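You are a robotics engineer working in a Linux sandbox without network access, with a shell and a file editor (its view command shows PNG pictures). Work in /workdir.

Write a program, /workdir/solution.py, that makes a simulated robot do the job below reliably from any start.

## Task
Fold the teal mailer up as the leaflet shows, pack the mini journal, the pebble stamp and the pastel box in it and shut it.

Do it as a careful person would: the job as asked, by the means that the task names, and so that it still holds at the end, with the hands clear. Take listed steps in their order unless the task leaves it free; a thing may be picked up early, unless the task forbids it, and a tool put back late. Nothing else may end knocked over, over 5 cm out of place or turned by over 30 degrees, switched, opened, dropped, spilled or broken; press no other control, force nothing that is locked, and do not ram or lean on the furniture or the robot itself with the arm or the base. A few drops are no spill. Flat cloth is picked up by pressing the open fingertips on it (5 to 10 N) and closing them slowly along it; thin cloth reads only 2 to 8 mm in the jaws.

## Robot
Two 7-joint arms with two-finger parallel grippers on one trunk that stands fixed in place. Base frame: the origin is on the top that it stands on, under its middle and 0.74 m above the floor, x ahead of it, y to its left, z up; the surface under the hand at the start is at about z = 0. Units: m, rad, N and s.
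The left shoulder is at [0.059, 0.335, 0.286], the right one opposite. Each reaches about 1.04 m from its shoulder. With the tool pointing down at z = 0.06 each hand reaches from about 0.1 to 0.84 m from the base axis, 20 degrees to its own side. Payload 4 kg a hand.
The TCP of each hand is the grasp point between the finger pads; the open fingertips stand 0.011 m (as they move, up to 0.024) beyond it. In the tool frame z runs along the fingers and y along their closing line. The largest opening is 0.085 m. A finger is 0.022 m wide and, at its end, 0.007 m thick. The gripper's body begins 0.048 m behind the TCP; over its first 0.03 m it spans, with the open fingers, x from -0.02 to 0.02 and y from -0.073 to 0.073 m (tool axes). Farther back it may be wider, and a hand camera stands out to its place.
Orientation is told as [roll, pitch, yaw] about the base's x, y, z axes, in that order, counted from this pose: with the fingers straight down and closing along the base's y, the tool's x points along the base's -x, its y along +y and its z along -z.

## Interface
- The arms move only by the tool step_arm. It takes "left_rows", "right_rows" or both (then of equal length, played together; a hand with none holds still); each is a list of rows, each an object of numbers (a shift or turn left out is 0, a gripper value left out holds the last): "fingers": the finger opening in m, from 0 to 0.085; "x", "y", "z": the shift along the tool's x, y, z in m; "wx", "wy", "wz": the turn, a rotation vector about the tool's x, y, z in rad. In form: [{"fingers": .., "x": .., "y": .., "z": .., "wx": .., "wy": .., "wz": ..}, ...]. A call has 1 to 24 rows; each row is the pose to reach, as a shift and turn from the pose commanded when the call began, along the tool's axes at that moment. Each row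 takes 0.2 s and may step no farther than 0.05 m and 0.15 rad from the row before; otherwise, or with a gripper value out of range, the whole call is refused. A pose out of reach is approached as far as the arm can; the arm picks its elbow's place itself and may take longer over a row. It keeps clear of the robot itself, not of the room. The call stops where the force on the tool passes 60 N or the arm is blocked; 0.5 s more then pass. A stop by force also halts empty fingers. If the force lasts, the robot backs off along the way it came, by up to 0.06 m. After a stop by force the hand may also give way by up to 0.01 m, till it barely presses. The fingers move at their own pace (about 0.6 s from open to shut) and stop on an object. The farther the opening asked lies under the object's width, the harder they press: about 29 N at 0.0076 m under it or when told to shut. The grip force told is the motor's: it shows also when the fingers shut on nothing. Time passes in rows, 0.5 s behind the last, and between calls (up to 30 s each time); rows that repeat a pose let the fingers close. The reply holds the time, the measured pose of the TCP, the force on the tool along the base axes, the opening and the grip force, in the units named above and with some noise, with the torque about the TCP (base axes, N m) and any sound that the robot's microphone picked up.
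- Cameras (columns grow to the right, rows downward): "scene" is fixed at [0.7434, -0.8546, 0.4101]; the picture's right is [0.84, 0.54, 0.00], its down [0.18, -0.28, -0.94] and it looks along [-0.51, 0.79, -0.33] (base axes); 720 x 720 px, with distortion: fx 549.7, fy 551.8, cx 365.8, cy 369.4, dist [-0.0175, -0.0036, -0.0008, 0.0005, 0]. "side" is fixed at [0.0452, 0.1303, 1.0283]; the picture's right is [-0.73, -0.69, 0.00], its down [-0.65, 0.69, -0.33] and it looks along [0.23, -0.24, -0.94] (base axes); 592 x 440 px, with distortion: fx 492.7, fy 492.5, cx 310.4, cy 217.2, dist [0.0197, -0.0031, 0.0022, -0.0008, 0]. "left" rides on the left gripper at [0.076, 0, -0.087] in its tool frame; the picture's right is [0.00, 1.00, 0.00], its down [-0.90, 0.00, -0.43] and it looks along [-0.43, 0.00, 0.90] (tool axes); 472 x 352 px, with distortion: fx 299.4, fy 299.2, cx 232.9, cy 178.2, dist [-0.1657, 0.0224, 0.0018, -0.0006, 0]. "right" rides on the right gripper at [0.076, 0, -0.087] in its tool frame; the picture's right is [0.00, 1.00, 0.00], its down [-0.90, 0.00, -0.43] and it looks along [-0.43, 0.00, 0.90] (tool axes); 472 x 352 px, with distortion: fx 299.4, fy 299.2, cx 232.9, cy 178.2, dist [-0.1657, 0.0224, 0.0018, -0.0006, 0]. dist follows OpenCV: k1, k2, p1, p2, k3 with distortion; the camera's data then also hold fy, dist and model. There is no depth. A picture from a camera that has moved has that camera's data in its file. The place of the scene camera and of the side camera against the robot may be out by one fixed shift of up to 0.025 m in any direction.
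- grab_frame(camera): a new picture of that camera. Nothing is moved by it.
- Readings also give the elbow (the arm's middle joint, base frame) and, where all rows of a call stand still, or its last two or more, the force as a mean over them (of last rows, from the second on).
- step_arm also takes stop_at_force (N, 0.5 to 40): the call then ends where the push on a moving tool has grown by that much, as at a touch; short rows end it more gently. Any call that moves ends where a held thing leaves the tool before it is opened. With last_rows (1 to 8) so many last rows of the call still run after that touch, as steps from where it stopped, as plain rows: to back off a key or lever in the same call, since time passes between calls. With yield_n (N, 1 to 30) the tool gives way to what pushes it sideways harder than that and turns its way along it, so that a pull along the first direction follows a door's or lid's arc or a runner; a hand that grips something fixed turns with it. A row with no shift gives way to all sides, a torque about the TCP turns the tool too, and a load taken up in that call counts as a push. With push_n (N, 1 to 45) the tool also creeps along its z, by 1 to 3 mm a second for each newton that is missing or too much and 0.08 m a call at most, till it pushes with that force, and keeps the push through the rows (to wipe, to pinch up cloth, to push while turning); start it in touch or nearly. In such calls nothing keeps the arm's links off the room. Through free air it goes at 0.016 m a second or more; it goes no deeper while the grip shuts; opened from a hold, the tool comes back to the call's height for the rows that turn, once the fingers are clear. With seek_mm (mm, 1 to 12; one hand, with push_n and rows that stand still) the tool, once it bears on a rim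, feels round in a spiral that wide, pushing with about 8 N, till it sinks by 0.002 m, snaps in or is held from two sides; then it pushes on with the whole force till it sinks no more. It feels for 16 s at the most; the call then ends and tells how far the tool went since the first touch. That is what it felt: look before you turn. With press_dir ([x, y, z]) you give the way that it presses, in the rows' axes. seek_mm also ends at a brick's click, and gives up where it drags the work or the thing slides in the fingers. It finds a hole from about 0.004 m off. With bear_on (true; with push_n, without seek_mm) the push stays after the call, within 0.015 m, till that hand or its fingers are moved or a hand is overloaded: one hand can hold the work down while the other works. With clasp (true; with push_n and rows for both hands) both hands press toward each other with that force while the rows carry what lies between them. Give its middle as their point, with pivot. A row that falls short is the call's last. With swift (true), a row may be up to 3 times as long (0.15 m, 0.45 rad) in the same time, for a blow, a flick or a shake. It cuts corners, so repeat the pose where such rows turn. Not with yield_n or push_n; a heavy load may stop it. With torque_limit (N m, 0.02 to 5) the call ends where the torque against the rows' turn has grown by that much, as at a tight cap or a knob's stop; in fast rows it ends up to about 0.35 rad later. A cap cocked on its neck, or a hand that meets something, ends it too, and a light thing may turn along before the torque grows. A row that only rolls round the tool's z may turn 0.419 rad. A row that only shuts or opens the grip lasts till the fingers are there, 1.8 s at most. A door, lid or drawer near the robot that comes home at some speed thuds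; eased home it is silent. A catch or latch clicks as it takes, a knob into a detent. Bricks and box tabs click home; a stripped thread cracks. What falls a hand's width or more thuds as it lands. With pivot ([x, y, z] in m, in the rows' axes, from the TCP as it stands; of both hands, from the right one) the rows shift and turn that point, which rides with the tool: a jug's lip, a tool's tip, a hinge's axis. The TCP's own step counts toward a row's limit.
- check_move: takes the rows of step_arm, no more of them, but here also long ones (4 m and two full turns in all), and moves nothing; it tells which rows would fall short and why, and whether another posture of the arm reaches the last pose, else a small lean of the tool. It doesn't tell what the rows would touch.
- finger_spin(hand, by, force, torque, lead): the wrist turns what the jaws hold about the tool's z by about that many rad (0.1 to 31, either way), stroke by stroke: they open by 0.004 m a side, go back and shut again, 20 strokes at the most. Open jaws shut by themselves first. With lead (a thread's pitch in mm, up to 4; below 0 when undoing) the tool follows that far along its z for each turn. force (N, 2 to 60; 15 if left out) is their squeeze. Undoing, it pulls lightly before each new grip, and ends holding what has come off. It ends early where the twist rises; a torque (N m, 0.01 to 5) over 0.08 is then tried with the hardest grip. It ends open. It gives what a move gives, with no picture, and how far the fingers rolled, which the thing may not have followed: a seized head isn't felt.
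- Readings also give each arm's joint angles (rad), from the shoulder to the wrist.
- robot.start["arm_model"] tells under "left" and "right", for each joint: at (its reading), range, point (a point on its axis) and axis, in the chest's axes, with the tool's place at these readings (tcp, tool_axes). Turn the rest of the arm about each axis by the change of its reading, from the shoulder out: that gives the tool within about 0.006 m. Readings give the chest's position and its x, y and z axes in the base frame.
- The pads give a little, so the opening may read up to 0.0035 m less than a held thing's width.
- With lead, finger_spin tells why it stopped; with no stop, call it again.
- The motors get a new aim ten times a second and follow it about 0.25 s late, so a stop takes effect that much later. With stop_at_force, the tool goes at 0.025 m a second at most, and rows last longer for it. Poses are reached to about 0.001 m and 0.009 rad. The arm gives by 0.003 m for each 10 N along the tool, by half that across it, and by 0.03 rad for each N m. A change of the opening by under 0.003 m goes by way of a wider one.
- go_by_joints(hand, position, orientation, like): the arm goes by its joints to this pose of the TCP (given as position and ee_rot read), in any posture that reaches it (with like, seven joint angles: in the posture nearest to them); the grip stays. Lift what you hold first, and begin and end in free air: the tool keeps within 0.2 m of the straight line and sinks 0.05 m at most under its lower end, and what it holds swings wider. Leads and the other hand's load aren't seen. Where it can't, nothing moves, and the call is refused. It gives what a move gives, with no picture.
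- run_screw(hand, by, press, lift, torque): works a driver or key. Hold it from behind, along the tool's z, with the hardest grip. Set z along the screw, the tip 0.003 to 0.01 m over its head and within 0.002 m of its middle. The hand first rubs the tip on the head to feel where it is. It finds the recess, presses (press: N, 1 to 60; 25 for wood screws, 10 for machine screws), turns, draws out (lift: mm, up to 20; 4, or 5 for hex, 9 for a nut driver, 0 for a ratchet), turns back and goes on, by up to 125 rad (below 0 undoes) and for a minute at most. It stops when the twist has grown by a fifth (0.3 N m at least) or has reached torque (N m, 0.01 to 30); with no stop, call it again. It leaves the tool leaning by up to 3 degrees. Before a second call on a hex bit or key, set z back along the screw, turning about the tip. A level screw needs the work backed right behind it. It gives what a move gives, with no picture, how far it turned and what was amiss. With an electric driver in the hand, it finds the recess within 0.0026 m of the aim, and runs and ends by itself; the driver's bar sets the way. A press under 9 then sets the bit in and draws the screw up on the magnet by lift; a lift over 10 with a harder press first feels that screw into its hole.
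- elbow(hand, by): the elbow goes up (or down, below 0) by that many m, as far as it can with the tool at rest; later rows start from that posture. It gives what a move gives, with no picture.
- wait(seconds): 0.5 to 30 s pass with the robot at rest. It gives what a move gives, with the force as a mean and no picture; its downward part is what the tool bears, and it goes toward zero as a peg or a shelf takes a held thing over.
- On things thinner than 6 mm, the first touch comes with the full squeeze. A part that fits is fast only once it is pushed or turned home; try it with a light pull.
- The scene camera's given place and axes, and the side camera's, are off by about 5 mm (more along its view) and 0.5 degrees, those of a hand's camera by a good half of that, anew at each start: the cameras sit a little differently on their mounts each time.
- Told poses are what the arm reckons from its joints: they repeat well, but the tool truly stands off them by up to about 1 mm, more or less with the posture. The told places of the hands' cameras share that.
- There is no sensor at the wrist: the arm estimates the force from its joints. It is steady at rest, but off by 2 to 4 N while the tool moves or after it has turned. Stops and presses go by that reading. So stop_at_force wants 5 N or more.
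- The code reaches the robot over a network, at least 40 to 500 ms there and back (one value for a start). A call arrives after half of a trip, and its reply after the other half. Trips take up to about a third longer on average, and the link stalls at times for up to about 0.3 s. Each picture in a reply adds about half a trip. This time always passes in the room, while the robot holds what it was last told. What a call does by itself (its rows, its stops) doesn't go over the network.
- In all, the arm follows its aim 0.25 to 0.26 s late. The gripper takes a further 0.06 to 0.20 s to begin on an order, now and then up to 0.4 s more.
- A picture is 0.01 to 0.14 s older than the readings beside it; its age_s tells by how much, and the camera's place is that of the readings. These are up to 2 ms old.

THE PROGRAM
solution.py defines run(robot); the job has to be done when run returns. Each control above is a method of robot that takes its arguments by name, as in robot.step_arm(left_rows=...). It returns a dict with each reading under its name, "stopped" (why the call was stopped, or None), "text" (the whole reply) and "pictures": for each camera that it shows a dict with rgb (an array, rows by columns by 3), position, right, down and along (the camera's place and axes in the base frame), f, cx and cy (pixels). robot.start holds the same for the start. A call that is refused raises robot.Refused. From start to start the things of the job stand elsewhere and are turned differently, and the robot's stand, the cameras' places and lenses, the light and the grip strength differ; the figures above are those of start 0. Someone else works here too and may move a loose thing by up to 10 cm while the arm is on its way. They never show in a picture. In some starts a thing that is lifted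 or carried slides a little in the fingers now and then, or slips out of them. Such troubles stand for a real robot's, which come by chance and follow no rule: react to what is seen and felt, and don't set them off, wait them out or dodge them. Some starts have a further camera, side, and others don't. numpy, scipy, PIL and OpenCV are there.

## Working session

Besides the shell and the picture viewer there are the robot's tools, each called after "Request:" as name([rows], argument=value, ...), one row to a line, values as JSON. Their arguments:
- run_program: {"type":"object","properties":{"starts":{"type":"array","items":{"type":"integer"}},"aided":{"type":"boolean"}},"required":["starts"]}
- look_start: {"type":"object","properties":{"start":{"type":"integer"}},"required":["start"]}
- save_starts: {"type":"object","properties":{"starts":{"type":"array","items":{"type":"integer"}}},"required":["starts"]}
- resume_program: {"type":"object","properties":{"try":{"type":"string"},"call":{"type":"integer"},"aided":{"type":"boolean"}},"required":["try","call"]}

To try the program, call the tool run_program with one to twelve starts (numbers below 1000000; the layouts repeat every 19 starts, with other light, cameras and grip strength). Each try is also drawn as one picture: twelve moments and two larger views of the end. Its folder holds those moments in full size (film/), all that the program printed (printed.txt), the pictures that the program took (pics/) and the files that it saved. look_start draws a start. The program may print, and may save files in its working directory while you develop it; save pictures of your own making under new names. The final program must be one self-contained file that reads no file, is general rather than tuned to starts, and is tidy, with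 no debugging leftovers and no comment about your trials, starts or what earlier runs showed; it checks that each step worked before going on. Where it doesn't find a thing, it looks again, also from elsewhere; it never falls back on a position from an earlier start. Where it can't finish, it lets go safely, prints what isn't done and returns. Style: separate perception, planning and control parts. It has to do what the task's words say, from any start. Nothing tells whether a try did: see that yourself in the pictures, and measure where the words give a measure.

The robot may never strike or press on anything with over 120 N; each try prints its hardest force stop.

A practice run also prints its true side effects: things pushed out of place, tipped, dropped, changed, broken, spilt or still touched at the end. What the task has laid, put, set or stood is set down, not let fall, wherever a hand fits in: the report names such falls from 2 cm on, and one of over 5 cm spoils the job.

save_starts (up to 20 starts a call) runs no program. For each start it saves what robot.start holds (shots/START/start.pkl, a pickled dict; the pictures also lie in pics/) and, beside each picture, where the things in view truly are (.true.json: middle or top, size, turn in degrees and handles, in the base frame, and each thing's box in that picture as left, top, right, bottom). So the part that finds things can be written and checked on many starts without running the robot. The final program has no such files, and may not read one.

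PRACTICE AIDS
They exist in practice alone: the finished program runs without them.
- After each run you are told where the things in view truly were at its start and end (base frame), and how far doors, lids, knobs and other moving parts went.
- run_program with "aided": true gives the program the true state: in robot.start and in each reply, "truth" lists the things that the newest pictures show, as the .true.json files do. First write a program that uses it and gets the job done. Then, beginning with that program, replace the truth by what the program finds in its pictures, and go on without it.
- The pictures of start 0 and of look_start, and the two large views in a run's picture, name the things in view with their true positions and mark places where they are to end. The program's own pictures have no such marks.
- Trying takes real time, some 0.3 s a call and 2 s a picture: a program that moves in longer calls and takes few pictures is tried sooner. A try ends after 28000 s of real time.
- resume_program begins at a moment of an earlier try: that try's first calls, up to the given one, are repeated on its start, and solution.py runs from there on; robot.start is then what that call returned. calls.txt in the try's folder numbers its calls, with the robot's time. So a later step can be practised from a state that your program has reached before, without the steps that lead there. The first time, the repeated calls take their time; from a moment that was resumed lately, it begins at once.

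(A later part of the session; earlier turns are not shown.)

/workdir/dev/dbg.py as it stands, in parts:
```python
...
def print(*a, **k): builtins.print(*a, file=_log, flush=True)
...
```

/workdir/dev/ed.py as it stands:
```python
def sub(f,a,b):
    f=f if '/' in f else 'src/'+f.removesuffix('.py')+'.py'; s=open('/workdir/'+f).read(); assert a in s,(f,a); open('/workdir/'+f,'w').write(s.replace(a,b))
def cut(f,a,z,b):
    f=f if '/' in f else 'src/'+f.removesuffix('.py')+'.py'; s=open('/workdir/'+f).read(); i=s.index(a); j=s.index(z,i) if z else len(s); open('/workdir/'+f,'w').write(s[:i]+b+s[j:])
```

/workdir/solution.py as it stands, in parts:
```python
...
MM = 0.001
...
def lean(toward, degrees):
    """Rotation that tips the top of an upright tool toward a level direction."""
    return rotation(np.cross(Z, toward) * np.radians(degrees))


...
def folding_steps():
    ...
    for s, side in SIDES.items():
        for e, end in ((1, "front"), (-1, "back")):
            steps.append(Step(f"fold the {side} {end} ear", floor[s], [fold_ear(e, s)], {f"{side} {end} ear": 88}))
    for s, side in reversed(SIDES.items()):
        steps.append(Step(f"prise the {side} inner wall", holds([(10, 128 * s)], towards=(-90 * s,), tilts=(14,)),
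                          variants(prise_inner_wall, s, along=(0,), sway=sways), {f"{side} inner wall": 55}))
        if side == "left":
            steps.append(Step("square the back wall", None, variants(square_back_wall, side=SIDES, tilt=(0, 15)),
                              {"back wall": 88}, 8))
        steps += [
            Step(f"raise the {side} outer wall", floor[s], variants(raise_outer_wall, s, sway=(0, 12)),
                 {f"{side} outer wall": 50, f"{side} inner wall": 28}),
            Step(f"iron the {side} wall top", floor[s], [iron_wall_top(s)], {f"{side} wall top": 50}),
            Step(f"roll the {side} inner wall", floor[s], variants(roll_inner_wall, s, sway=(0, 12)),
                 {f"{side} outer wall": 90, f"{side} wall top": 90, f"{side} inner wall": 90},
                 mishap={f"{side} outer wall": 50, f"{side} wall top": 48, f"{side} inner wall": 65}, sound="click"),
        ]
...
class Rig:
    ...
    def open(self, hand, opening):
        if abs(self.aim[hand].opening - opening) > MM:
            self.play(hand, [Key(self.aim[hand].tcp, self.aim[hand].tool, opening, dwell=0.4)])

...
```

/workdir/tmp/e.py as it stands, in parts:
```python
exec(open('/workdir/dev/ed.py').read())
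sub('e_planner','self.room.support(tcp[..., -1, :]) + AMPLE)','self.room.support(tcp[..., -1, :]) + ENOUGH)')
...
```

```bash
cd /workdir; ls src; wc -l src/*.py; f=$(grep -l "too many failed" src/*.py); echo $f; cat $f
```

```text
a_head.py
b_models.py
c_1views.py
c_2mailer.py
c_3things.py
c_4room.py
d_strokes.py
e_planner.py
f_rig.py
g_hands.py
h_eyes.py
i_job.py
   113 src/a_head.py
   216 src/b_models.py
    96 src/c_1views.py
   152 src/c_2mailer.py
   101 src/c_3things.py
    99 src/c_4room.py
   485 src/d_strokes.py
   391 src/e_planner.py
   156 src/f_rig.py
   143 src/g_hands.py
   168 src/h_eyes.py
   254 src/i_job.py
  2374 total
src/i_job.py
# ======================================================================
# Control: the job
# ======================================================================

ATTEMPTS = 6
MOVED = 0.02


class Job:
    def __init__(self, robot):
        self.rig, self.world = Rig(robot), World()
        self.planner = Planner(self.rig.arms, None)
        self.hands = Hands(self.rig, self.planner, self.world)
        self.eyes = Eyes(self.rig, self.planner, self.hands, self.world)
        self.last_seen, self.packed, self.begun = {}, {}, None
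        self.attempt = 0

    def persist(self, action, *arguments):
        """Try an action several times, backing off after each failure."""
        for attempt in range(ATTEMPTS):
            self.attempt = attempt
            try:
                return action(*arguments)
            except Setback as setback:
                print(f"Attempt {attempt + 1} failed: {setback}")
                self.hands.back_off()
        raise GiveUp("too many failed attempts")

    def rate(self, step):
        """The margin and the moves of a step where the mailer lies."""
        return self.planner.rate_at(step, self.world.expected, self.world.mailer.place)

    def placed(self, keys):
        return [k.placed(self.world.mailer.place) for k in keys]

    def moved_from(self, place):
        return norm((self.world.mailer.place - place) * [1, 1, 0.15]) > MOVED

    def check_unmoved(self, planned):
        if self.moved_from(planned):
            raise Setback("the mailer isn't where it was")

    def approach(self, *moves):
        """Bring hands to the beginnings of their moves and measure the mailer once more from there."""
        planned, goals = self.world.mailer.place, {move.hand: move.joints for move in moves}
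        self.hands.bring(goals)
        if not self.eyes.refit(self.eyes.look(), {}):
            self.eyes.track()
            self.check_unmoved(planned)
            self.hands.bring(goals)
        self.check_unmoved(planned)

    def slide_along(self, track):
        """Slide the mailer along places as far as one grip goes. Gives those that are left."""
        move, count, balls = self.planner.slide(self.world.expected, np.vstack([self.world.mailer.place, track]))
        self.hands.park(other(move.hand), balls, track=track[:count])
        self.approach(move)
        self.rig.play(move.hand, self.placed(move.keys))
        for places in np.split(track[:count], range(6, count, 6)):
            self.rig.play(move.hand, [replace(move.keys[-1], dwell=0).placed(at) for at in places])
            self.world.mailer.place = places[-1]
            if norm(self.rig.give(move.hand)) > 0.01:
                count = len(track)
                break
        self.rig.play(move.hand, self.placed(drop_handle(move.keys)))
        self.eyes.track()
        return track[count:]

    def slide_for(self, steps, suits=lambda place: True):
        """Slide the mailer to a place that suits, where the coming steps can be made."""
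        folds, place = self.world.expected, self.world.mailer.place
        things = [at for thing, at in self.last_seen.items() if thing not in self.packed]
        if self.world.room.board is not None and len(self.packed) < len(CONTENTS):
            things += list(to_world(self.world.room.board, np.outer([-0.1, 0, 0.1], Y)))
        track = self.planner.track_for(steps, folds, place, np.reshape(things, (-1, 3)), suits)
        while len(track):
            track = self.slide_along(track)

    def stroke(self, steps):
        """Make the stroke of the first of the steps. Later attempts ask for more room and vary the holding force."""
        step = steps[0]
        margin, holder, worker = self.rate(step)
        for wanted in (WORKABLE if self.attempt < 2 else 0.8 * AMPLE, WORKABLE / 2, 0):
            if margin < wanted and handles(self.world.expected):
                self.slide_for(steps)
                margin, holder, worker = self.rate(step)
        if margin < -0.004:
            raise Setback(f"no room to {step.name}")
        if holder:
            self.approach(holder, worker)
            held_at = self.world.mailer.place
            self.hands.hold(holder, 0.75 if step.in_line and self.attempt % 2 else 1)
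            if step.in_line:
                self.hands.brace(self.placed(worker.keys)[1].tcp)
            self.eyes.refit(self.eyes.look(), {})
            self.check_unmoved(held_at)
        else:
            _, balls = self.planner.rehearse(replace(worker, keys=self.placed(worker.keys)))
            self.hands.park(other(worker.hand), balls)
            self.approach(worker)
        self.begun = step.name
        self.hands.work(worker.hand, self.placed(worker.keys))
        self.hands.let_go()
        self.begun = None

    def fold(self, steps):
        """Make the first of the steps and check it. A stroke that broke off may have done its work."""
        step = steps[0]
        if not (self.begun == step.name and self.eyes.shows_fold(step)):
            self.stroke(steps)
            if not self.eyes.shows_fold(step):
                raise Setback(f"couldn't {step.name}")
        self.world.expected |= step.leaves

    def fold_up(self):
        steps = folding_steps()
        if self.rate(steps[0])[0] < min(WORKABLE, self.rate(steps[1])[0]):
            steps[:2] = steps[1::-1]
        for number, step in enumerate(steps):
            self.rig.heard = ""
            for _ in range(3):
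                self.persist(self.fold, steps[number:])
                if step.sound in self.rig.heard:
                    break

    def plan_packing(self, thing, y, grips, mailer_at):
        """The first of the grips from which the thing can be carried into the mailer, with the keys for that."""
        card = replace(self.world.mailer, place=mailer_at).points()
        goal = np.append(to_world(mailer_at, np.array([[ENTRY_X, y, 0]]) * MM)[0, :2], mailer_at[2])
        for hand, tilt, place, joints in grips:
            step, elbow_room = packing_step(thing, y, hand, tilt), norm((card - place)[:, :2]).min()
            if elbow_room > 0.75 * HAND_ROOM and self.planner.rate_at(step, self.world.expected, mailer_at)[0] > 0:
                carry = self.planner.carry(hand, thing, tilt, place, goal, card)
                keys = (carry or []) + [k.placed(mailer_at) for k in step.strokes[0]]
                margin, balls = self.planner.rehearse(Move(hand, keys, joints))
                if carry and margin > 0:
                    return (hand, tilt, place, joints), carry, balls
        return None

    def take(self, thing, place, y):
        """Grip a thing. Gives the hand's tilt and the keys that carry the thing over the mailer."""
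        grips = self.planner.grips(thing, place)
        plan_at = functools.partial(self.plan_packing, thing, y, grips)
        plan = plan_at(self.world.mailer.place)
        if grips and not plan:
            self.slide_for([packing_step(thing, y, *grips[0][:2]), shutting_step(self.world.expected)], plan_at)
            plan = plan_at(self.world.mailer.place)
        if not plan:
            raise Setback(f"no way to bring the {thing.name} into the mailer")
        (hand, tilt, planned, joints), _, balls = plan
        self.hands.park(other(hand), balls)
        self.hands.bring({hand: joints})
        self.rig.open(hand, WIDE_OPEN * MM)

        self.eyes.refit(self.eyes.look(), {})
        place = find_thing(thing, self.eyes.look(hand), planned, 0.03, self.eyes.level_at, 0.65 - 0.05 * self.attempt)
        if place is None:
            raise Setback(f"the {thing.name} isn't where it was")
        place[2] = planned[2] + wrap(2 * (place[2] - planned[2]) + np.pi) / 2
        plan = self.plan_packing(thing, y, [(hand, tilt, place, joints)], self.world.mailer.place)
        if not plan:
            raise Setback(f"no way to bring the {thing.name} into the mailer")
        self.hands.work(hand, [k.placed(place) for k in pick_up(thing, tilt, self.eyes.level_at(place) / MM)])
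        self.rig.loaded = hand
        return tilt, plan[1]

    def lower(self, thing, tilt, y):
        """Lower a thing that is held over the mailer. Tells whether it got down inside."""
        hand, planned = self.rig.loaded, self.world.mailer.place
        for _ in range(2):
            self.eyes.refit(self.eyes.look(), {})
            if self.moved_from(planned):
                break
            keys = self.placed(put_in(thing, tilt, (PACKING_X - self.eyes.slip_in_hand(thing, tilt), y)))
            self.rig.play(hand, keys)
            if self.rig.pose(hand)[0][2] < gripping(thing, tilt, WALL / 2).tcp[2]:
                return True
            self.rig.play(hand, keys[1::-1])
        return False

    def fetch(self, thing, place, y):
        """Bring a thing into the mailer, minding that it stays in the hand; if it doesn't go in, take it back."""
        tilt, carry = self.take(thing, place, y)
        hand = self.rig.loaded
        try:
            for part in (carry[:1], carry[1:], []):
                if abs(self.rig.opening(hand) / MM - thing.width) > 6:
                    raise Setback(f"the {thing.name} isn't in the hand")
                self.rig.play(hand, part)
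            if not self.lower(thing, tilt, y):
                self.rig.play(hand, carry[::-1])
                raise Setback(f"the {thing.name} doesn't go into the mailer")
        finally:
            self.last_seen[thing] = self.rig.pose(hand)[0]
        self.hands.release()

    def check_inside(self, thing):
        self.eyes.track()
        place = self.world.mailer.relative(self.eyes.find(thing, [self.world.mailer.place] * 3, 0.12))
        if not lies_inside(place):
            raise Setback(f"the {thing.name} isn't in the mailer")
        self.packed[thing] = place

    def pack(self, thing, side):
        """Put a thing into the mailer, push it to its side if it has one, and check both."""
        room, middle = self.world.room, self.world.mailer.middle()
        centres = [at for at in (self.last_seen.get(thing), room.board) if at is not None]
        centres += [middle + 0.3 * room.axes @ heading(bearing) for bearing in (90, 180, 270)]
        if thing not in self.packed:
            place = self.last_seen[thing] = self.eyes.find(thing, centres, 0.27)
            if not lies_inside(self.world.mailer.relative(place)):
                self.fetch(thing, place, set_down_y(self.packed, side))
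        self.check_inside(thing)
        for held in (False, True, True):
            if side and not lies_aside(thing, self.packed[thing], side):
                try:
                    self.stroke([pushing_step(thing, self.packed[thing], side, held)])
                except Setback as setback:
                    print(f"The push failed: {setback}")
                    self.hands.back_off()
                self.check_inside(thing)

    def clear_wings(self, thing):
        """See to it that a packed thing isn't in the way of the lid's wings."""
        self.check_inside(thing)
        for allowed in (5.5, 7):
            if overhang(thing, self.packed[thing]) > allowed:
                self.stroke([drawing_step(thing, self.packed[thing])])
                self.check_inside(thing)

    def pack_all(self):
        for thing, side in zip(CONTENTS, (1, -1, 0)):
            self.persist(self.pack, thing, side)
        for thing in CONTENTS[:2]:
            with contextlib.suppress(GiveUp):
                self.persist(self.clear_wings, thing)

    def shut(self):
        self.persist(lambda: self.fold([shutting_step(self.world.mailer.folds)]))


def run(robot):
    job = Job(robot)
    parts = [("find the mailer", job.eyes.survey), ("fold it up", job.fold_up), ("pack it", job.pack_all),
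             ("shut it", job.shut)]
    try:
        while parts:
            parts[0][1]()
            del parts[0]
        print("The mailer is folded, packed and shut.")
    except Exception as trouble:
        print(f"Stopped ({trouble}). Not done: {', '.join(name for name, _ in parts)}.")
    if job.world.room:
        job.hands.withdraw()
```

```bash
cd /workdir; sed -n 1,116p src/d_strokes.py; grep -n "def shows_fold" -A45 src/h_eyes.py; grep -n "def refit" -A22 src/h_eyes.py; grep -h -i "square the back\|iron the" runs/048*/printed.txt | cut -c1-260 | head -70
```

```text
# ======================================================================
# Planning: the strokes, in the mailer frame
# ======================================================================

HOLD_FORCE = 36.0
CREASE_FORCE = 38.0
CREASE_DWELL = 9.0
SLOW = 8.0


@dataclass
class Key:
    """A pose on a stroke.

    `pace` is the length of the rows that lead to it. With `feel` a touch on the way there ends the stroke.
    With `push` the hand goes toward it only till it presses with that force.
    """
    tcp: np.ndarray
    tool: np.ndarray
    opening: float = 0.0
    pace: float = 0.02
    dwell: float = 0.0
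    feel: bool = False
    push: float = 0.0

    def placed(self, place):
        origin, axes = frame_of(place)
        return replace(self, tcp=origin + axes @ self.tcp, tool=axes @ self.tool)


@dataclass
class Step:
    """One fold: ways to hold the card down, ways to make the stroke, and the angles it leaves.

    The first of these angles may fall short by `shortfall` or go over by `excess`; `mishap` gives the angles
    of a fold gone wrong, and `sound` is heard when it succeeds. With `in_line` the stroke pushes hard along X
    and would turn the card unless it is held in line with that push.
    """
    name: str
    holds: list
    strokes: list
    leaves: dict
    shortfall: float = 22.0
    excess: float = 180.0
    workers: tuple = HANDS
    in_line: bool = False
    mishap: dict = None
    sound: str = ""


def key(point, tool, opening=0.0, contact=(0, 0), pace=20.0, **more):
    """The pose that puts a place on the fingertips (`contact`, along the tool's x and y) at a point."""
    tcp = np.asarray(point, float) - tool @ [*contact, fingertip_lead(opening)]
    return Key(tcp * MM, tool, opening * MM, pace * MM, **more)


def variants(stroke, *fixed, **choices):
    return [stroke(*fixed, **dict(zip(choices, values))) for values in itertools.product(*choices.values())]


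def way_out(keys, stop):
    """Keys that lead out of a stroke from where it stopped: backward, unless its work lies behind it."""
    offsets = np.array([np.append(k.tcp - stop.tcp, k.opening - stop.opening) for k in keys])
    passed = np.argmin(norm(offsets[:-1]) + norm(offsets[1:]) - norm(np.diff(offsets, axis=0))) + 1
    way = keys[passed + 1:] if any(k.dwell >= 1 for k in keys[:passed]) else keys[:passed][::-1]
    return [Key(k.tcp, k.tool, k.opening, SLOW * MM) for k in way if not k.push]


def lower_side(axis):
    return -np.sign(round(axis[2], 3))


def hold(spot, toward, tilt, height=CARD, depth=28.0):
    """Press the shut fingers on the card. They lean only along their stiff direction."""
    tool = lean(heading(toward), tilt) @ upright(heading(toward))
    contact = (FINGER_HALF_WIDTH * lower_side(tool[:, 0]), 0)
    point = np.append(spot, height)
    return [key(point - 90 * tool[:, 2], tool, 0, contact), key(point + 6 * Z, tool, 0, contact),
            key(point - 7 * Z, tool, 0, contact, 5), key(point - depth * Z, tool, 0, contact, push=HOLD_FORCE)]


def side_wall_holds():
    return [hold((15, 112 * s), 90 * s, 25, WALL - 3, 17) for s in SIDES]


def pinch(point, tool):
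    """Come down over an upright panel and shut the fingers on it."""
    point = np.asarray(point, float)
    return [key(point - 70 * tool[:, 2], tool, 60), key(point, tool, 60), key(point, tool, 0, dwell=0.8)]


def take_handle(crease, outward, splay, along, sway, flip):
    """Pinch a raised panel on a crease across X. The jaws draw it upright from `splay` mm farther out."""
    def at(out, z, opening, **more):
        return key([crease + out * outward, along, z], lean(Y, sway) @ upright(Y * flip), opening, **more)

    return [at(13, 95, 80), at(13, 30, 80), at(2 + splay, 30, 25, pace=5), at(0, 30, 0, pace=4, dwell=0.8)]


def drop_handle(keys):
    return [replace(keys[-2], dwell=0.6), keys[1], keys[0]]


def square_front_wall(sway, flip):
    """Pinch the front wall upright, since folding its ears has pushed it outward."""
    keys = take_handle(HALF_DEPTH, 1, 0, 0, sway, flip)
    return keys + [replace(keys[-1], dwell=3)] + drop_handle(keys)


def square_back_wall(side, tilt):
    """Pull the back wall upright by one of its ears."""
    keys = pinch([-22, (EAR_CREASE + CARD / 2) * side, 25], lean(X, tilt) @ upright(X))
    pivot, turn = np.array([-HALF_DEPTH, 0, CARD / 2]) * MM, lean(X, 13)
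    pulled = Key(pivot + turn @ (keys[-1].tcp - pivot), turn @ keys[-1].tool, pace=3 * MM, dwell=3)
    return keys + [pulled, replace(pulled, opening=keys[0].opening, dwell=0.6), keys[0]]

119:    def shows_fold(self, step):
120-        """Whether the crease that a step works on stands where the step should leave it."""
121-        crease, angle = next(iter(step.leaves.items()))
122-        before = {name: self.world.expected.get(name, 0) for name in step.leaves}
123-        undone = step.mishap or {crease: min(before[crease], angle - 45)}
124-
125-        def looks_done(lead):
126-            mailer = self.world.mailer
127-            rival = replace(mailer, folds=mailer.folds | undone)
128-            return (-step.shortfall <= mailer.folds[crease] - angle <= step.excess
129-                    and mailer.agreement(views) > rival.agreement(views) + lead)
130-
131-        views = self.track(step.leaves, [crease])
132-        if looks_done(TELLING_AREA):
133-            return True
134-        for _ in range(2):
135-            views += self.look_at(self.world.mailer.middle(), 0.42, views)
136-        views += self.look(*self.fixed)
137-        self.refit(views, step.leaves, list(step.leaves))
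138-        if looks_done(-TELLING_AREA):
139-            return True
140-        if not self.refit(views, before):
141-            self.refit(views, before, list(before))
142-        return False
143-
144-    def find(self, thing, centres, radius):
145-        """The place of a thing, looked for round each of the centres in turn.
146-
147-        After a miss the camera moves aside, since glare can wash a top out.
148-        """
149-        for centre in centres:
150-            aside = 0.11 * heading(137 * self.misses) * (self.misses % 3 > 0)
151-            views = self.look_at(centre * [1, 1, 0] + aside, 0.4)
152-            place = find_thing(thing, views + self.look(*self.fixed), centre, radius, self.level_at)
153-            self.misses = self.misses + 1 if place is None else 0
154-            if place is not None:
155-                return place
156-        raise Setback(f"the {thing.name} doesn't show")
157-
158-    def slip_in_hand(self, thing, tilt):
159-        """How far (mm, along the mailer's X) a thing held over the mailer sits off its place in the fingers."""
160-        axes, yaws = frame_of(self.world.mailer.place)[1], self.world.mailer.place[2] + np.array([-1, 1]) * np.pi / 2
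161-        foot = self.rig.pose(self.rig.loaded)[0] - axes @ gripping(thing, tilt, 0).tcp
162-        place, score = best_match(thing, self.look(self.rig.loaded), foot, 0.025, yaws, 2, foot[2] + thing.height * MM)
163-        return (place - foot)[:2] @ axes[:2, 0] / MM if score > 0.25 else 0.0
164-
93:    def refit(self, views, folds, changed=()):
94-        """Fit the mailer anew, searching nearby if it has been moved. Tells whether it is seen well."""
95-        guess = replace(self.world.mailer, folds=self.world.mailer.folds | folds)
96-        expected = self.world.expected | folds
97-        for search in (False, True):
98-            mailer = guess.searched(views, NEARBY) if search else guess
99-            if changed or search:
100-                mailer = mailer.fitted(views, expected)
101-            for crease in changed:
102-                mailer = mailer.with_best_angle(views, crease)
103-            mailer = mailer.fitted(views, expected | {crease: mailer.folds[crease] for crease in changed})
104-            if mailer.shows_in(views):
105-                self.world.mailer = mailer
106-                return True
107-        return False
108-
109-    def track(self, folds=None, changed=()):
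110-        """Measure the mailer, at need from elsewhere. Gives the views that showed it."""
111-        views = self.look()
112-        for attempt in range(4):
113-            if self.refit(views, folds or {}, changed if attempt < 2 else list(self.world.expected) + list(changed)):
114-                return views
115-            self.hands.let_go()
```

```bash
cd /workdir; python3 - <<'E'
exec(open('/workdir/dev/ed.py').read())
sub('d_strokes','* MM, lean(X, 13)','* MM, lean(X, 8.5)')
sub('d_strokes','"""Pull the back wall upright by one of its ears."""','"""Pull the back wall nearly upright by one of its ears; leaning inward, it would hinder the side walls."""')
sub('d_strokes','{"back wall": 88}, 8))','{"back wall": 87}, 7))')
E
cat src/[a-z]_*.py > solution.py; awk 'length>120' solution.py | wc -l; python3 -c "import solution; print(len(solution.folding_steps()))"; diff solution.py tmp/final_049.py; cp solution.py tmp/final_050.py; pgrep -fa "dev/" | head
```

```text
0
22
888c888
<     """Pull the back wall nearly upright by one of its ears; leaning inward, it would hinder the side walls."""
---
>     """Pull the back wall upright by one of its ears."""
890c890
<     pivot, turn = np.array([-HALF_DEPTH, 0, CARD / 2]) * MM, lean(X, 8.5)
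---
>     pivot, turn = np.array([-HALF_DEPTH, 0, CARD / 2]) * MM, lean(X, 13)
1145c1145
<                               {"back wall": 87}, 7))
---
>                               {"back wall": 88}, 8))
444 bash /dev/fd/3
17840 bash /dev/fd/3
17841 bash /dev/fd/3
```

Request:
run_program(starts=[2226,2238,2249,2261,2288,2308,2328,2348,2368,2391], aided=false)

```text
start 2226: the program ran to its end; ended at 1927 s after 892 calls; force stops 0; side effects: none; picture: runs/050_start2226/film.png
truly, at the start (base frame, m): teal mailer middle [0.339, 0.327, 0.002], turned 92.0 degrees; mini journal middle [0.165, 0.582, 0.015], turned 159.0 degrees; teal mailer inside top [0.335, 0.326, 0.003], turned 92.0 degrees; pebble stamp middle [0.207, 0.679, 0.016], turned 150.0 degrees; pastel box middle [0.252, 0.767, 0.015], turned 158.0 degrees; teal mailer left inner wall middle [0.346, 0.127, 0.002], turned to 0.0 degrees (shut 90.0, open 0.0); teal mailer left wall top middle [0.345, 0.162, 0.002], turned to 0.0 degrees (shut 90.0, open 0.0); narrow walnut board middle [0.205, 0.669, 0.003], turned 155.0 degrees; teal mailer left outer wall middle [0.343, 0.197, 0.002], turned to -0.0 degrees (shut 90.0, open 0.0); teal mailer left front ear middle [0.43, 0.21, 0.002], turned to -0.0 degrees (shut 90.0, open 0.0); teal mailer left back ear middle [0.256, 0.204, 0.002], turned to 0.0 degrees (shut 90.0, open 0.0); teal mailer left lid wing middle [0.168, 0.21, 0.002], turned to 0.0 degrees (shut 90.0, open 0.0); teal mailer front wall middle [0.427, 0.33, 0.002], turned to 0.0 degrees (shut 90.0, open 0.0); teal mailer back wall middle [0.251, 0.323, 0.002], turned to -0.0 degrees (shut 90.0, open 0.0); teal mailer lid middle [0.165, 0.32, 0.002], turned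 to -0.0 degrees (shut 90.0, open 0.0)
truly, at the end (base frame, m): teal mailer middle [0.332, 0.198, 0.002], turned -112.0 degrees; teal mailer left wall top middle [0.368, 0.287, 0.064], turned to 93.4 degrees (shut 90.0, open 0.0); teal mailer left lid wing middle [0.366, 0.278, 0.039], turned to 91.6 degrees (shut 90.0, open 0.0); teal mailer left outer wall middle [0.37, 0.29, 0.033], turned to 89.6 degrees (shut 90.0, open 0.0); teal mailer left inner wall middle [0.367, 0.283, 0.033], turned to 86.0 degrees (shut 90.0, open 0.0); teal mailer lid middle [0.333, 0.198, 0.062], turned to 91.7 degrees (shut 90.0, open 0.0); teal mailer back wall middle [0.384, 0.177, 0.033], turned to 90.7 degrees (shut 90.0, open 0.0); teal mailer front wall middle [0.28, 0.22, 0.033], turned to 89.2 degrees (shut 90.0, open 0.0); teal mailer tuck flap middle [0.283, 0.219, 0.032], turned to 87.8 degrees (shut 90.0, open 0.0); teal mailer right wall top middle [0.296, 0.11, 0.064], turned to 92.1 degrees (shut 90.0, open 0.0); teal mailer right lid wing middle [0.301, 0.119, 0.039], turned to 94.0 degrees (shut 90.0, open 0.0); teal mailer right inner wall middle [0.298, 0.114, 0.033], turned to 87.3 degrees (shut 90.0, open 0.0); teal mailer right outer wall middle [0.295, 0.107, 0.033], turned to 89.6 degrees (shut 90.0, open 0.0)
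truly, parts that move: teal mailer left inner wall turns from 90 (shut) to 0 (open) degrees: 0 at the start, 0 to 98.7 on the way, 86 at the end; teal mailer left wall top turns from 90 (shut) to 0 (open) degrees: 0 at the start, -2.5 to 98.8 on the way, 93.4 at the end; teal mailer left outer wall turns from 90 (shut) to 0 (open) degrees: -0 at the start, -0.1 to 90.5 on the way, 89.6 at the end; teal mailer left front ear turns from 90 (shut) to 0 (open) degrees: -0 at the start, -71.8 to 155.4 on the way, 89.5 at the end; teal mailer left back ear turns from 90 (shut) to 0 (open) degrees: 0 at the start, -76.2 to 151.5 on the way, 89.5 at the end; teal mailer left lid wing turns from 90 (shut) to 0 (open) degrees: 0 at the start, 0 to 154.3 on the way, 91.6 at the end; teal mailer front wall turns from 90 (shut) to 0 (open) degrees: 0 at the start, 0 to 160.6 on the way, 89.2 at the end; teal mailer back wall turns from 90 (shut) to 0 (open) degrees: -0 at the start, -0 to 160.4 on the way, 90.7 at the end
The mailer is folded, packed and shut.

start 2238: the program ran to its end; ended at 1744 s after 918 calls; force stops 0; side effects: none; picture: runs/050_start2238/film.png
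truly, at the start (base frame, m): teal mailer middle [0.383, 0.242, 0.002], turned 62.0 degrees; mini journal middle [0.384, 0.523, 0.015], turned -121.0 degrees; teal mailer inside top [0.38, 0.243, 0.003], turned 62.0 degrees; pebble stamp middle [0.297, 0.583, 0.016], turned -130.0 degrees; pastel box middle [0.219, 0.643, 0.015], turned -122.0 degrees; teal mailer left front ear middle [0.404, 0.095, 0.002], turned to -0.0 degrees (shut 90.0, open 0.0); teal mailer left wall top middle [0.306, 0.096, 0.002], turned to 0.0 degrees (shut 90.0, open 0.0); teal mailer left inner wall middle [0.29, 0.066, 0.002], turned to 0.0 degrees (shut 90.0, open 0.0); teal mailer left outer wall middle [0.322, 0.127, 0.002], turned to -0.0 degrees (shut 90.0, open 0.0); teal mailer right inner wall middle [0.477, 0.417, 0.002], turned to 0.0 degrees (shut 90.0, open 0.0); teal mailer front wall middle [0.461, 0.2, 0.002], turned to 0.0 degrees (shut 90.0, open 0.0); teal mailer left back ear middle [0.25, 0.176, 0.002], turned to 0.0 degrees (shut 90.0, open 0.0); teal mailer right wall top middle [0.46, 0.387, 0.002], turned to 0.0 degrees (shut 90.0, open 0.0); teal mailer right back ear middle [0.363, 0.388, 0.002], turned to 0.0 degrees (shut 90.0, open 0.0); teal mailer right outer wall middle [0.444, 0.356, 0.002], turned to -0.0 degrees (shut 90.0, open 0.0); narrow walnut board middle [0.306, 0.579, 0.003], turned -125.0 degrees
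truly, at the end (base frame, m): teal mailer middle [0.355, 0.188, 0.002], turned -108.0 degrees; teal mailer left wall top middle [0.385, 0.279, 0.064], turned to 93.3 degrees (shut 90.0, open 0.0); teal mailer left lid wing middle [0.383, 0.27, 0.039], turned to 91.9 degrees (shut 90.0, open 0.0); teal mailer left outer wall middle [0.386, 0.282, 0.033], turned to 89.6 degrees (shut 90.0, open 0.0); teal mailer left inner wall middle [0.383, 0.275, 0.033], turned to 86.0 degrees (shut 90.0, open 0.0); teal mailer lid middle [0.356, 0.188, 0.062], turned to 91.2 degrees (shut 90.0, open 0.0); teal mailer back wall middle [0.409, 0.171, 0.033], turned to 91.2 degrees (shut 90.0, open 0.0); teal mailer front wall middle [0.301, 0.206, 0.033], turned to 89.2 degrees (shut 90.0, open 0.0); teal mailer right wall top middle [0.326, 0.098, 0.064], turned to 91.8 degrees (shut 90.0, open 0.0); teal mailer right inner wall middle [0.327, 0.101, 0.033], turned to 87.6 degrees (shut 90.0, open 0.0); teal mailer right outer wall middle [0.325, 0.094, 0.033], turned to 89.6 degrees (shut 90.0, open 0.0); narrow walnut board middle [0.306, 0.579, 0.003], turned -125.0 degrees
truly, parts that move: teal mailer left front ear turns from 90 (shut) to 0 (open) degrees: -0 at the start, -59 to 154.9 on the way, 89.6 at the end; teal mailer left wall top turns from 90 (shut) to 0 (open) degrees: 0 at the start, -0.5 to 98.6 on the way, 93.3 at the end; teal mailer left inner wall turns from 90 (shut) to 0 (open) degrees: 0 at the start, 0 to 100 on the way, 86 at the end; teal mailer left outer wall turns from 90 (shut) to 0 (open) degrees: -0 at the start, -0.2 to 90.4 on the way, 89.6 at the end; teal mailer right inner wall turns from 90 (shut) to 0 (open) degrees: 0 at the start,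 -0.1 to 99.2 on the way, 87.6 at the end; teal mailer front wall turns from 90 (shut) to 0 (open) degrees: 0 at the start, 0 to 157 on the way, 89.2 at the end; teal mailer left back ear turns from 90 (shut) to 0 (open) degrees: 0 at the start, -75.1 to 154.1 on the way, 89.5 at the end; teal mailer right wall top turns from 90 (shut) to 0 (open) degrees: 0 at the start, 0 to 99.2 on the way, 91.8 at the end
The mailer is folded, packed and shut.

start 2249: the program ran to its end; ended at 1752 s after 963 calls; force stops 0; side effects: none; picture: runs/050_start2249/film.png
truly, at the start (base frame, m): teal mailer middle [0.256, -0.434, 0.002], turned -27.0 degrees; mini journal middle [0.58, -0.495, 0.015], turned 102.0 degrees; teal mailer inside top [0.257, -0.431, 0.003], turned -27.0 degrees; pebble stamp middle [0.685, -0.478, 0.016], turned 93.0 degrees; pastel box middle [0.782, -0.468, 0.015], turned 101.0 degrees; leaflet middle [0.57, -0.063, 0.133], turned -54.0 degrees; teal mailer right wall top middle [0.402, -0.51, 0.002], turned to 0.0 degrees (shut 90.0, open 0.0); teal mailer right inner wall middle [0.433, -0.526, 0.002], turned to 0.0 degrees (shut 90.0, open 0.0); teal mailer right outer wall middle [0.371, -0.494, 0.002], turned to -0.0 degrees (shut 90.0, open 0.0); teal mailer right front ear middle [0.323, -0.566, 0.002], turned to -0.0 degrees (shut 90.0, open 0.0); teal mailer right back ear middle [0.402, -0.412, 0.002], turned to 0.0 degrees (shut 90.0, open 0.0); teal mailer front wall middle [0.215, -0.512, 0.002], turned to 0.0 degrees (shut 90.0, open 0.0); teal mailer back wall middle [0.296, -0.356, 0.002], turned to -0.0 degrees (shut 90.0, open 0.0); teal mailer right lid wing middle [0.434, -0.33, 0.002], turned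 to 0.0 degrees (shut 90.0, open 0.0); teal mailer lid middle [0.335, -0.279, 0.002], turned to -0.0 degrees (shut 90.0, open 0.0); narrow walnut board middle [0.675, -0.482, 0.003], turned 98.0 degrees
truly, at the end (base frame, m): teal mailer left wall top middle [0.41, -0.295, 0.064], turned to 94.2 degrees (shut 90.0, open 0.0); teal mailer lid middle [0.362, -0.213, 0.062], turned to 91.5 degrees (shut 90.0, open 0.0); teal mailer left lid wing middle [0.404, -0.287, 0.039], turned to 93.4 degrees (shut 90.0, open 0.0); teal mailer left outer wall middle [0.411, -0.298, 0.033], turned to 89.6 degrees (shut 90.0, open 0.0); teal mailer left inner wall middle [0.408, -0.292, 0.033], turned to 85.1 degrees (shut 90.0, open 0.0); teal mailer left front ear middle [0.437, -0.279, 0.032], turned to 89.5 degrees (shut 90.0, open 0.0); teal mailer back wall middle [0.314, -0.24, 0.033], turned to 90.9 degrees (shut 90.0, open 0.0); teal mailer front wall middle [0.412, -0.184, 0.033], turned to 89.6 degrees (shut 90.0, open 0.0); teal mailer tuck flap middle [0.409, -0.186, 0.032], turned to 88.0 degrees (shut 90.0, open 0.0); teal mailer right wall top middle [0.315, -0.13, 0.064], turned to 91.9 degrees (shut 90.0, open 0.0); teal mailer right inner wall middle [0.317, -0.133, 0.033], turned to 87.5 degrees (shut 90.0, open 0.0); teal mailer right outer wall middle [0.313, -0.127, 0.033], turned to 89.6 degrees (shut 90.0, open 0.0); leaflet middle [0.57, -0.063, 0.133], turned -54.0 degrees
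truly, parts that move: teal mailer right wall top turns from 90 (shut) to 0 (open) degrees: 0 at the start, -1 to 99.5 on the way, 91.9 at the end; teal mailer right inner wall turns from 90 (shut) to 0 (open) degrees: 0 at the start, 0 to 100.6 on the way, 87.5 at the end; teal mailer right outer wall turns from 90 (shut) to 0 (open) degrees: -0 at the start, -0 to 90.5 on the way, 89.6 at the end; teal mailer right front ear turns from 90 (shut) to 0 (open) degrees: -0 at the start, -66.4 to 152.3 on the way, 89.5 at the end; teal mailer right back ear turns from 90 (shut) to 0 (open) degrees: 0 at the start, -74.1 to 152.5 on the way, 89.5 at the end; teal mailer front wall turns from 90 (shut) to 0 (open) degrees: 0 at the start, 0 to 158.9 on the way, 89.6 at the end; teal mailer back wall turns from 90 (shut) to 0 (open) degrees: -0 at the start, -0.1 to 159.8 on the way, 90.9 at the end; teal mailer right lid wing turns from 90 (shut) to 0 (open) degrees: 0 at the start, 0 to 153.4 on the way, 90.8 at the end
The mailer is folded, packed and shut.

start 2261: the program ran to its end; ended at 1571 s after 870 calls; force stops 0; side effects: none; picture: runs/050_start2261/film.png
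truly, at the start (base frame, m): teal mailer middle [0.308, -0.208, 0.002], turned 67.0 degrees; mini journal middle [0.22, 0.233, 0.015], turned 69.0 degrees; teal mailer inside top [0.304, -0.207, 0.003], turned 67.0 degrees; pebble stamp middle [0.317, 0.19, 0.016], turned 60.0 degrees; pastel box middle [0.404, 0.144, 0.015], turned 68.0 degrees; teal mailer front wall middle [0.389, -0.242, 0.002], turned to 0.0 degrees (shut 90.0, open 0.0); teal mailer right front ear middle [0.434, -0.131, 0.002], turned to -0.0 degrees (shut 90.0, open 0.0); teal mailer left front ear middle [0.342, -0.352, 0.002], turned to -0.0 degrees (shut 90.0, open 0.0); narrow walnut board middle [0.307, 0.192, 0.003], turned 65.0 degrees; teal mailer right outer wall middle [0.358, -0.088, 0.002], turned to -0.0 degrees (shut 90.0, open 0.0); teal mailer left outer wall middle [0.258, -0.328, 0.002], turned to -0.0 degrees (shut 90.0, open 0.0); teal mailer right wall top middle [0.372, -0.056, 0.002], turned to 0.0 degrees (shut 90.0, open 0.0); teal mailer left wall top middle [0.245, -0.361, 0.002], turned to 0.0 degrees (shut 90.0, open 0.0); teal mailer right inner wall middle [0.385, -0.025, 0.002], turned to 0.0 degrees (shut 90.0, open 0.0); teal mailer back wall middle [0.227, -0.174, 0.002], turned to -0.0 degrees (shut 90.0, open 0.0); teal mailer left inner wall middle [0.231, -0.392, 0.002], turned to 0.0 degrees (shut 90.0, open 0.0)
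truly, at the end (base frame, m): teal mailer middle [0.381, -0.223, 0.002], turned -79.0 degrees; teal mailer right wall top middle [0.4, -0.317, 0.064], turned to 93.1 degrees (shut 90.0, open 0.0); teal mailer lid middle [0.381, -0.223, 0.062], turned to 91.3 degrees (shut 90.0, open 0.0); teal mailer right lid wing middle [0.399, -0.308, 0.039], turned to 91.7 degrees (shut 90.0, open 0.0); teal mailer right outer wall middle [0.4, -0.32, 0.033], turned to 89.6 degrees (shut 90.0, open 0.0); teal mailer right inner wall middle [0.399, -0.313, 0.033], turned to 86.3 degrees (shut 90.0, open 0.0); teal mailer right front ear middle [0.368, -0.323, 0.032], turned to 89.5 degrees (shut 90.0, open 0.0); teal mailer back wall middle [0.435, -0.212, 0.033], turned to 91.1 degrees (shut 90.0, open 0.0); teal mailer front wall middle [0.325, -0.235, 0.033], turned to 89.3 degrees (shut 90.0, open 0.0); teal mailer tuck flap middle [0.328, -0.234, 0.032], turned to 88.3 degrees (shut 90.0, open 0.0); teal mailer left wall top middle [0.362, -0.13, 0.064], turned to 92.5 degrees (shut 90.0, open 0.0); teal mailer left inner wall middle [0.363, -0.134, 0.033], turned to 86.8 degrees (shut 90.0, open 0.0); teal mailer left outer wall middle [0.361, -0.127, 0.033], turned to 89.6 degrees (shut 90.0, open 0.0); narrow walnut board middle [0.307, 0.193, 0.003], turned 65.0 degrees
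truly, parts that move: teal mailer front wall turns from 90 (shut) to 0 (open) degrees: 0 at the start, 0 to 161.7 on the way, 89.3 at the end; teal mailer right front ear turns from 90 (shut) to 0 (open) degrees: -0 at the start, -75.4 to 154.2 on the way, 89.5 at the end; teal mailer left front ear turns from 90 (shut) to 0 (open) degrees: -0 at the start, -75.4 to 154.4 on the way, 89.5 at the end; teal mailer right outer wall turns from 90 (shut) to 0 (open) degrees: -0 at the start, -0.2 to 90.5 on the way, 89.6 at the end; teal mailer left outer wall turns from 90 (shut) to 0 (open) degrees: -0 at the start, -0.1 to 90.5 on the way, 89.6 at the end; teal mailer right wall top turns from 90 (shut) to 0 (open) degrees: 0 at the start, -0.4 to 99.2 on the way, 93.1 at the end; teal mailer left wall top turns from 90 (shut) to 0 (open) degrees: 0 at the start, -1.1 to 100.7 on the way, 92.5 at the end; teal mailer right inner wall turns from 90 (shut) to 0 (open) degrees: 0 at the start, 0 to 98.7 on the way, 86.3 at the end
The mailer is folded, packed and shut.

start 2288: the program ran to its end; ended at 1838 s after 862 calls; force stops 0; side effects: none; picture: runs/050_start2288/film.png
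truly, at the start (base frame, m): teal mailer middle [0.388, -0.19, 0.002], turned 115.0 degrees; mini journal middle [0.319, 0.313, 0.015], turned 14.0 degrees; teal mailer inside top [0.384, -0.192, 0.003], turned 115.0 degrees; pebble stamp middle [0.338, 0.209, 0.016], turned 5.0 degrees; pastel box middle [0.351, 0.112, 0.015], turned 13.0 degrees; narrow walnut board middle [0.335, 0.218, 0.003], turned 10.0 degrees; teal mailer front wall middle [0.468, -0.153, 0.002], turned to 0.0 degrees (shut 90.0, open 0.0); teal mailer back wall middle [0.308, -0.227, 0.002], turned to -0.0 degrees (shut 90.0, open 0.0); teal mailer left front ear middle [0.517, -0.263, 0.002], turned to -0.0 degrees (shut 90.0, open 0.0); teal mailer left outer wall middle [0.442, -0.308, 0.002], turned to -0.0 degrees (shut 90.0, open 0.0); teal mailer right front ear middle [0.417, -0.045, 0.002], turned to -0.0 degrees (shut 90.0, open 0.0); teal mailer right outer wall middle [0.334, -0.072, 0.002], turned to -0.0 degrees (shut 90.0, open 0.0); teal mailer left wall top middle [0.457, -0.34, 0.002], turned to 0.0 degrees (shut 90.0, open 0.0); teal mailer left back ear middle [0.359, -0.335, 0.002], turned to 0.0 degrees (shut 90.0, open 0.0); teal mailer right inner wall middle [0.305, -0.009, 0.002], turned to 0.0 degrees (shut 90.0, open 0.0); teal mailer right back ear middle [0.259, -0.117, 0.002], turned to 0.0 degrees (shut 90.0, open 0.0)
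truly, at the end (base frame, m): teal mailer middle [0.385, -0.242, 0.002], turned 82.0 degrees; teal mailer left wall top middle [0.371, -0.336, 0.064], turned to 92.7 degrees (shut 90.0, open 0.0); teal mailer lid middle [0.385, -0.242, 0.062], turned to 91.6 degrees (shut 90.0, open 0.0); teal mailer left inner wall middle [0.372, -0.332, 0.033], turned to 86.6 degrees (shut 90.0, open 0.0); teal mailer left outer wall middle [0.371, -0.339, 0.033], turned to 89.6 degrees (shut 90.0, open 0.0); teal mailer front wall middle [0.441, -0.25, 0.033], turned to 89.6 degrees (shut 90.0, open 0.0); teal mailer tuck flap middle [0.439, -0.25, 0.032], turned to 88.0 degrees (shut 90.0, open 0.0); teal mailer right wall top middle [0.399, -0.148, 0.064], turned to 92.7 degrees (shut 90.0, open 0.0); teal mailer back wall middle [0.33, -0.234, 0.033], turned to 90.8 degrees (shut 90.0, open 0.0); teal mailer right lid wing middle [0.397, -0.157, 0.039], turned to 93.5 degrees (shut 90.0, open 0.0); teal mailer right inner wall middle [0.399, -0.151, 0.033], turned to 86.7 degrees (shut 90.0, open 0.0); teal mailer right outer wall middle [0.4, -0.144, 0.033], turned to 89.6 degrees (shut 90.0, open 0.0); narrow walnut board middle [0.335, 0.218, 0.003], turned 10.0 degrees
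truly, parts that move: teal mailer front wall turns from 90 (shut) to 0 (open) degrees: 0 at the start, 0 to 160.8 on the way, 89.6 at the end; teal mailer back wall turns from 90 (shut) to 0 (open) degrees: -0 at the start, -0.1 to 160 on the way, 90.8 at the end; teal mailer left front ear turns from 90 (shut) to 0 (open) degrees: -0 at the start, -72.5 to 156.5 on the way, 89.5 at the end; teal mailer left outer wall turns from 90 (shut) to 0 (open) degrees: -0 at the start, -0.1 to 90.5 on the way, 89.6 at the end; teal mailer right front ear turns from 90 (shut) to 0 (open) degrees: -0 at the start, -72.5 to 154 on the way, 89.5 at the end; teal mailer right outer wall turns from 90 (shut) to 0 (open) degrees: -0 at the start, -0.2 to 90.4 on the way, 89.6 at the end; teal mailer left wall top turns from 90 (shut) to 0 (open) degrees: 0 at the start, 0 to 99.1 on the way, 92.7 at the end; teal mailer left back ear turns from 90 (shut) to 0 (open) degrees: 0 at the start, -74.9 to 154.2 on the way, 89.5 at the end
The mailer is folded, packed and shut.

start 2308: the program ran to its end; ended at 1931 s after 909 calls; force stops 0; side effects: none; picture: runs/050_start2308/film.png
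truly, at the start (base frame, m): teal mailer middle [0.238, 0.247, 0.002], turned 109.0 degrees; mini journal middle [0.28, 0.578, 0.015], turned -160.0 degrees; teal mailer inside top [0.234, 0.246, 0.003], turned 109.0 degrees; pebble stamp middle [0.249, 0.679, 0.016], turned -169.0 degrees; pastel box middle [0.227, 0.775, 0.015], turned -161.0 degrees; narrow walnut board middle [0.254, 0.67, 0.003], turned -164.0 degrees; teal mailer left inner wall middle [0.304, 0.059, 0.002], turned to 0.0 degrees (shut 90.0, open 0.0); teal mailer left wall top middle [0.292, 0.092, 0.002], turned to 0.0 degrees (shut 90.0, open 0.0); teal mailer left front ear middle [0.359, 0.163, 0.002], turned to -0.0 degrees (shut 90.0, open 0.0); teal mailer left outer wall middle [0.281, 0.125, 0.002], turned to -0.0 degrees (shut 90.0, open 0.0); teal mailer left back ear middle [0.196, 0.106, 0.002], turned to 0.0 degrees (shut 90.0, open 0.0); teal mailer front wall middle [0.321, 0.276, 0.002], turned to 0.0 degrees (shut 90.0, open 0.0); teal mailer left lid wing middle [0.109, 0.086, 0.002], turned to 0.0 degrees (shut 90.0, open 0.0); teal mailer back wall middle [0.155, 0.218, 0.002], turned to -0.0 degrees (shut 90.0, open 0.0)
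truly, at the end (base frame, m): teal mailer middle [0.327, 0.242, 0.002], turned -108.0 degrees; teal mailer left wall top middle [0.356, 0.332, 0.064], turned to 92.9 degrees (shut 90.0, open 0.0); teal mailer lid middle [0.327, 0.242, 0.062], turned to 91.3 degrees (shut 90.0, open 0.0); teal mailer left lid wing middle [0.355, 0.324, 0.039], turned to 91.0 degrees (shut 90.0, open 0.0); teal mailer left outer wall middle [0.357, 0.336, 0.033], turned to 89.6 degrees (shut 90.0, open 0.0); teal mailer left inner wall middle [0.355, 0.329, 0.033], turned to 86.4 degrees (shut 90.0, open 0.0); teal mailer back wall middle [0.38, 0.225, 0.033], turned to 91.1 degrees (shut 90.0, open 0.0); teal mailer tuck flap middle [0.276, 0.259, 0.032], turned to 88.2 degrees (shut 90.0, open 0.0); teal mailer front wall middle [0.273, 0.259, 0.033], turned to 89.3 degrees (shut 90.0, open 0.0); teal mailer right wall top middle [0.297, 0.151, 0.064], turned to 91.2 degrees (shut 90.0, open 0.0); teal mailer right lid wing middle [0.301, 0.159, 0.039], turned to 89.3 degrees (shut 90.0, open 0.0); teal mailer right outer wall middle [0.296, 0.148, 0.033], turned to 89.6 degrees (shut 90.0, open 0.0)
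truly, parts that move: teal mailer left inner wall turns from 90 (shut) to 0 (open) degrees: 0 at the start, 0 to 100.6 on the way, 86.4 at the end; teal mailer left wall top turns from 90 (shut) to 0 (open) degrees: 0 at the start, -2.4 to 98.7 on the way, 92.9 at the end; teal mailer left front ear turns from 90 (shut) to 0 (open) degrees: -0 at the start, -70.3 to 154.1 on the way, 89.5 at the end; teal mailer left outer wall turns from 90 (shut) to 0 (open) degrees: -0 at the start, -0.2 to 90.4 on the way, 89.6 at the end; teal mailer left back ear turns from 90 (shut) to 0 (open) degrees: 0 at the start, -77 to 148.7 on the way, 89.5 at the end; teal mailer front wall turns from 90 (shut) to 0 (open) degrees: 0 at the start, 0 to 160.1 on the way, 89.3 at the end; teal mailer left lid wing turns from 90 (shut) to 0 (open) degrees: 0 at the start, 0 to 153.4 on the way, 91 at the end; teal mailer back wall turns from 90 (shut) to 0 (open) degrees: -0 at the start, -0.1 to 160.7 on the way, 91.1 at the end
The mailer is folded, packed and shut.

start 2328: the program ran to its end; ended at 1768 s after 916 calls; force stops 0; side effects: none; picture: runs/050_start2328/film.png
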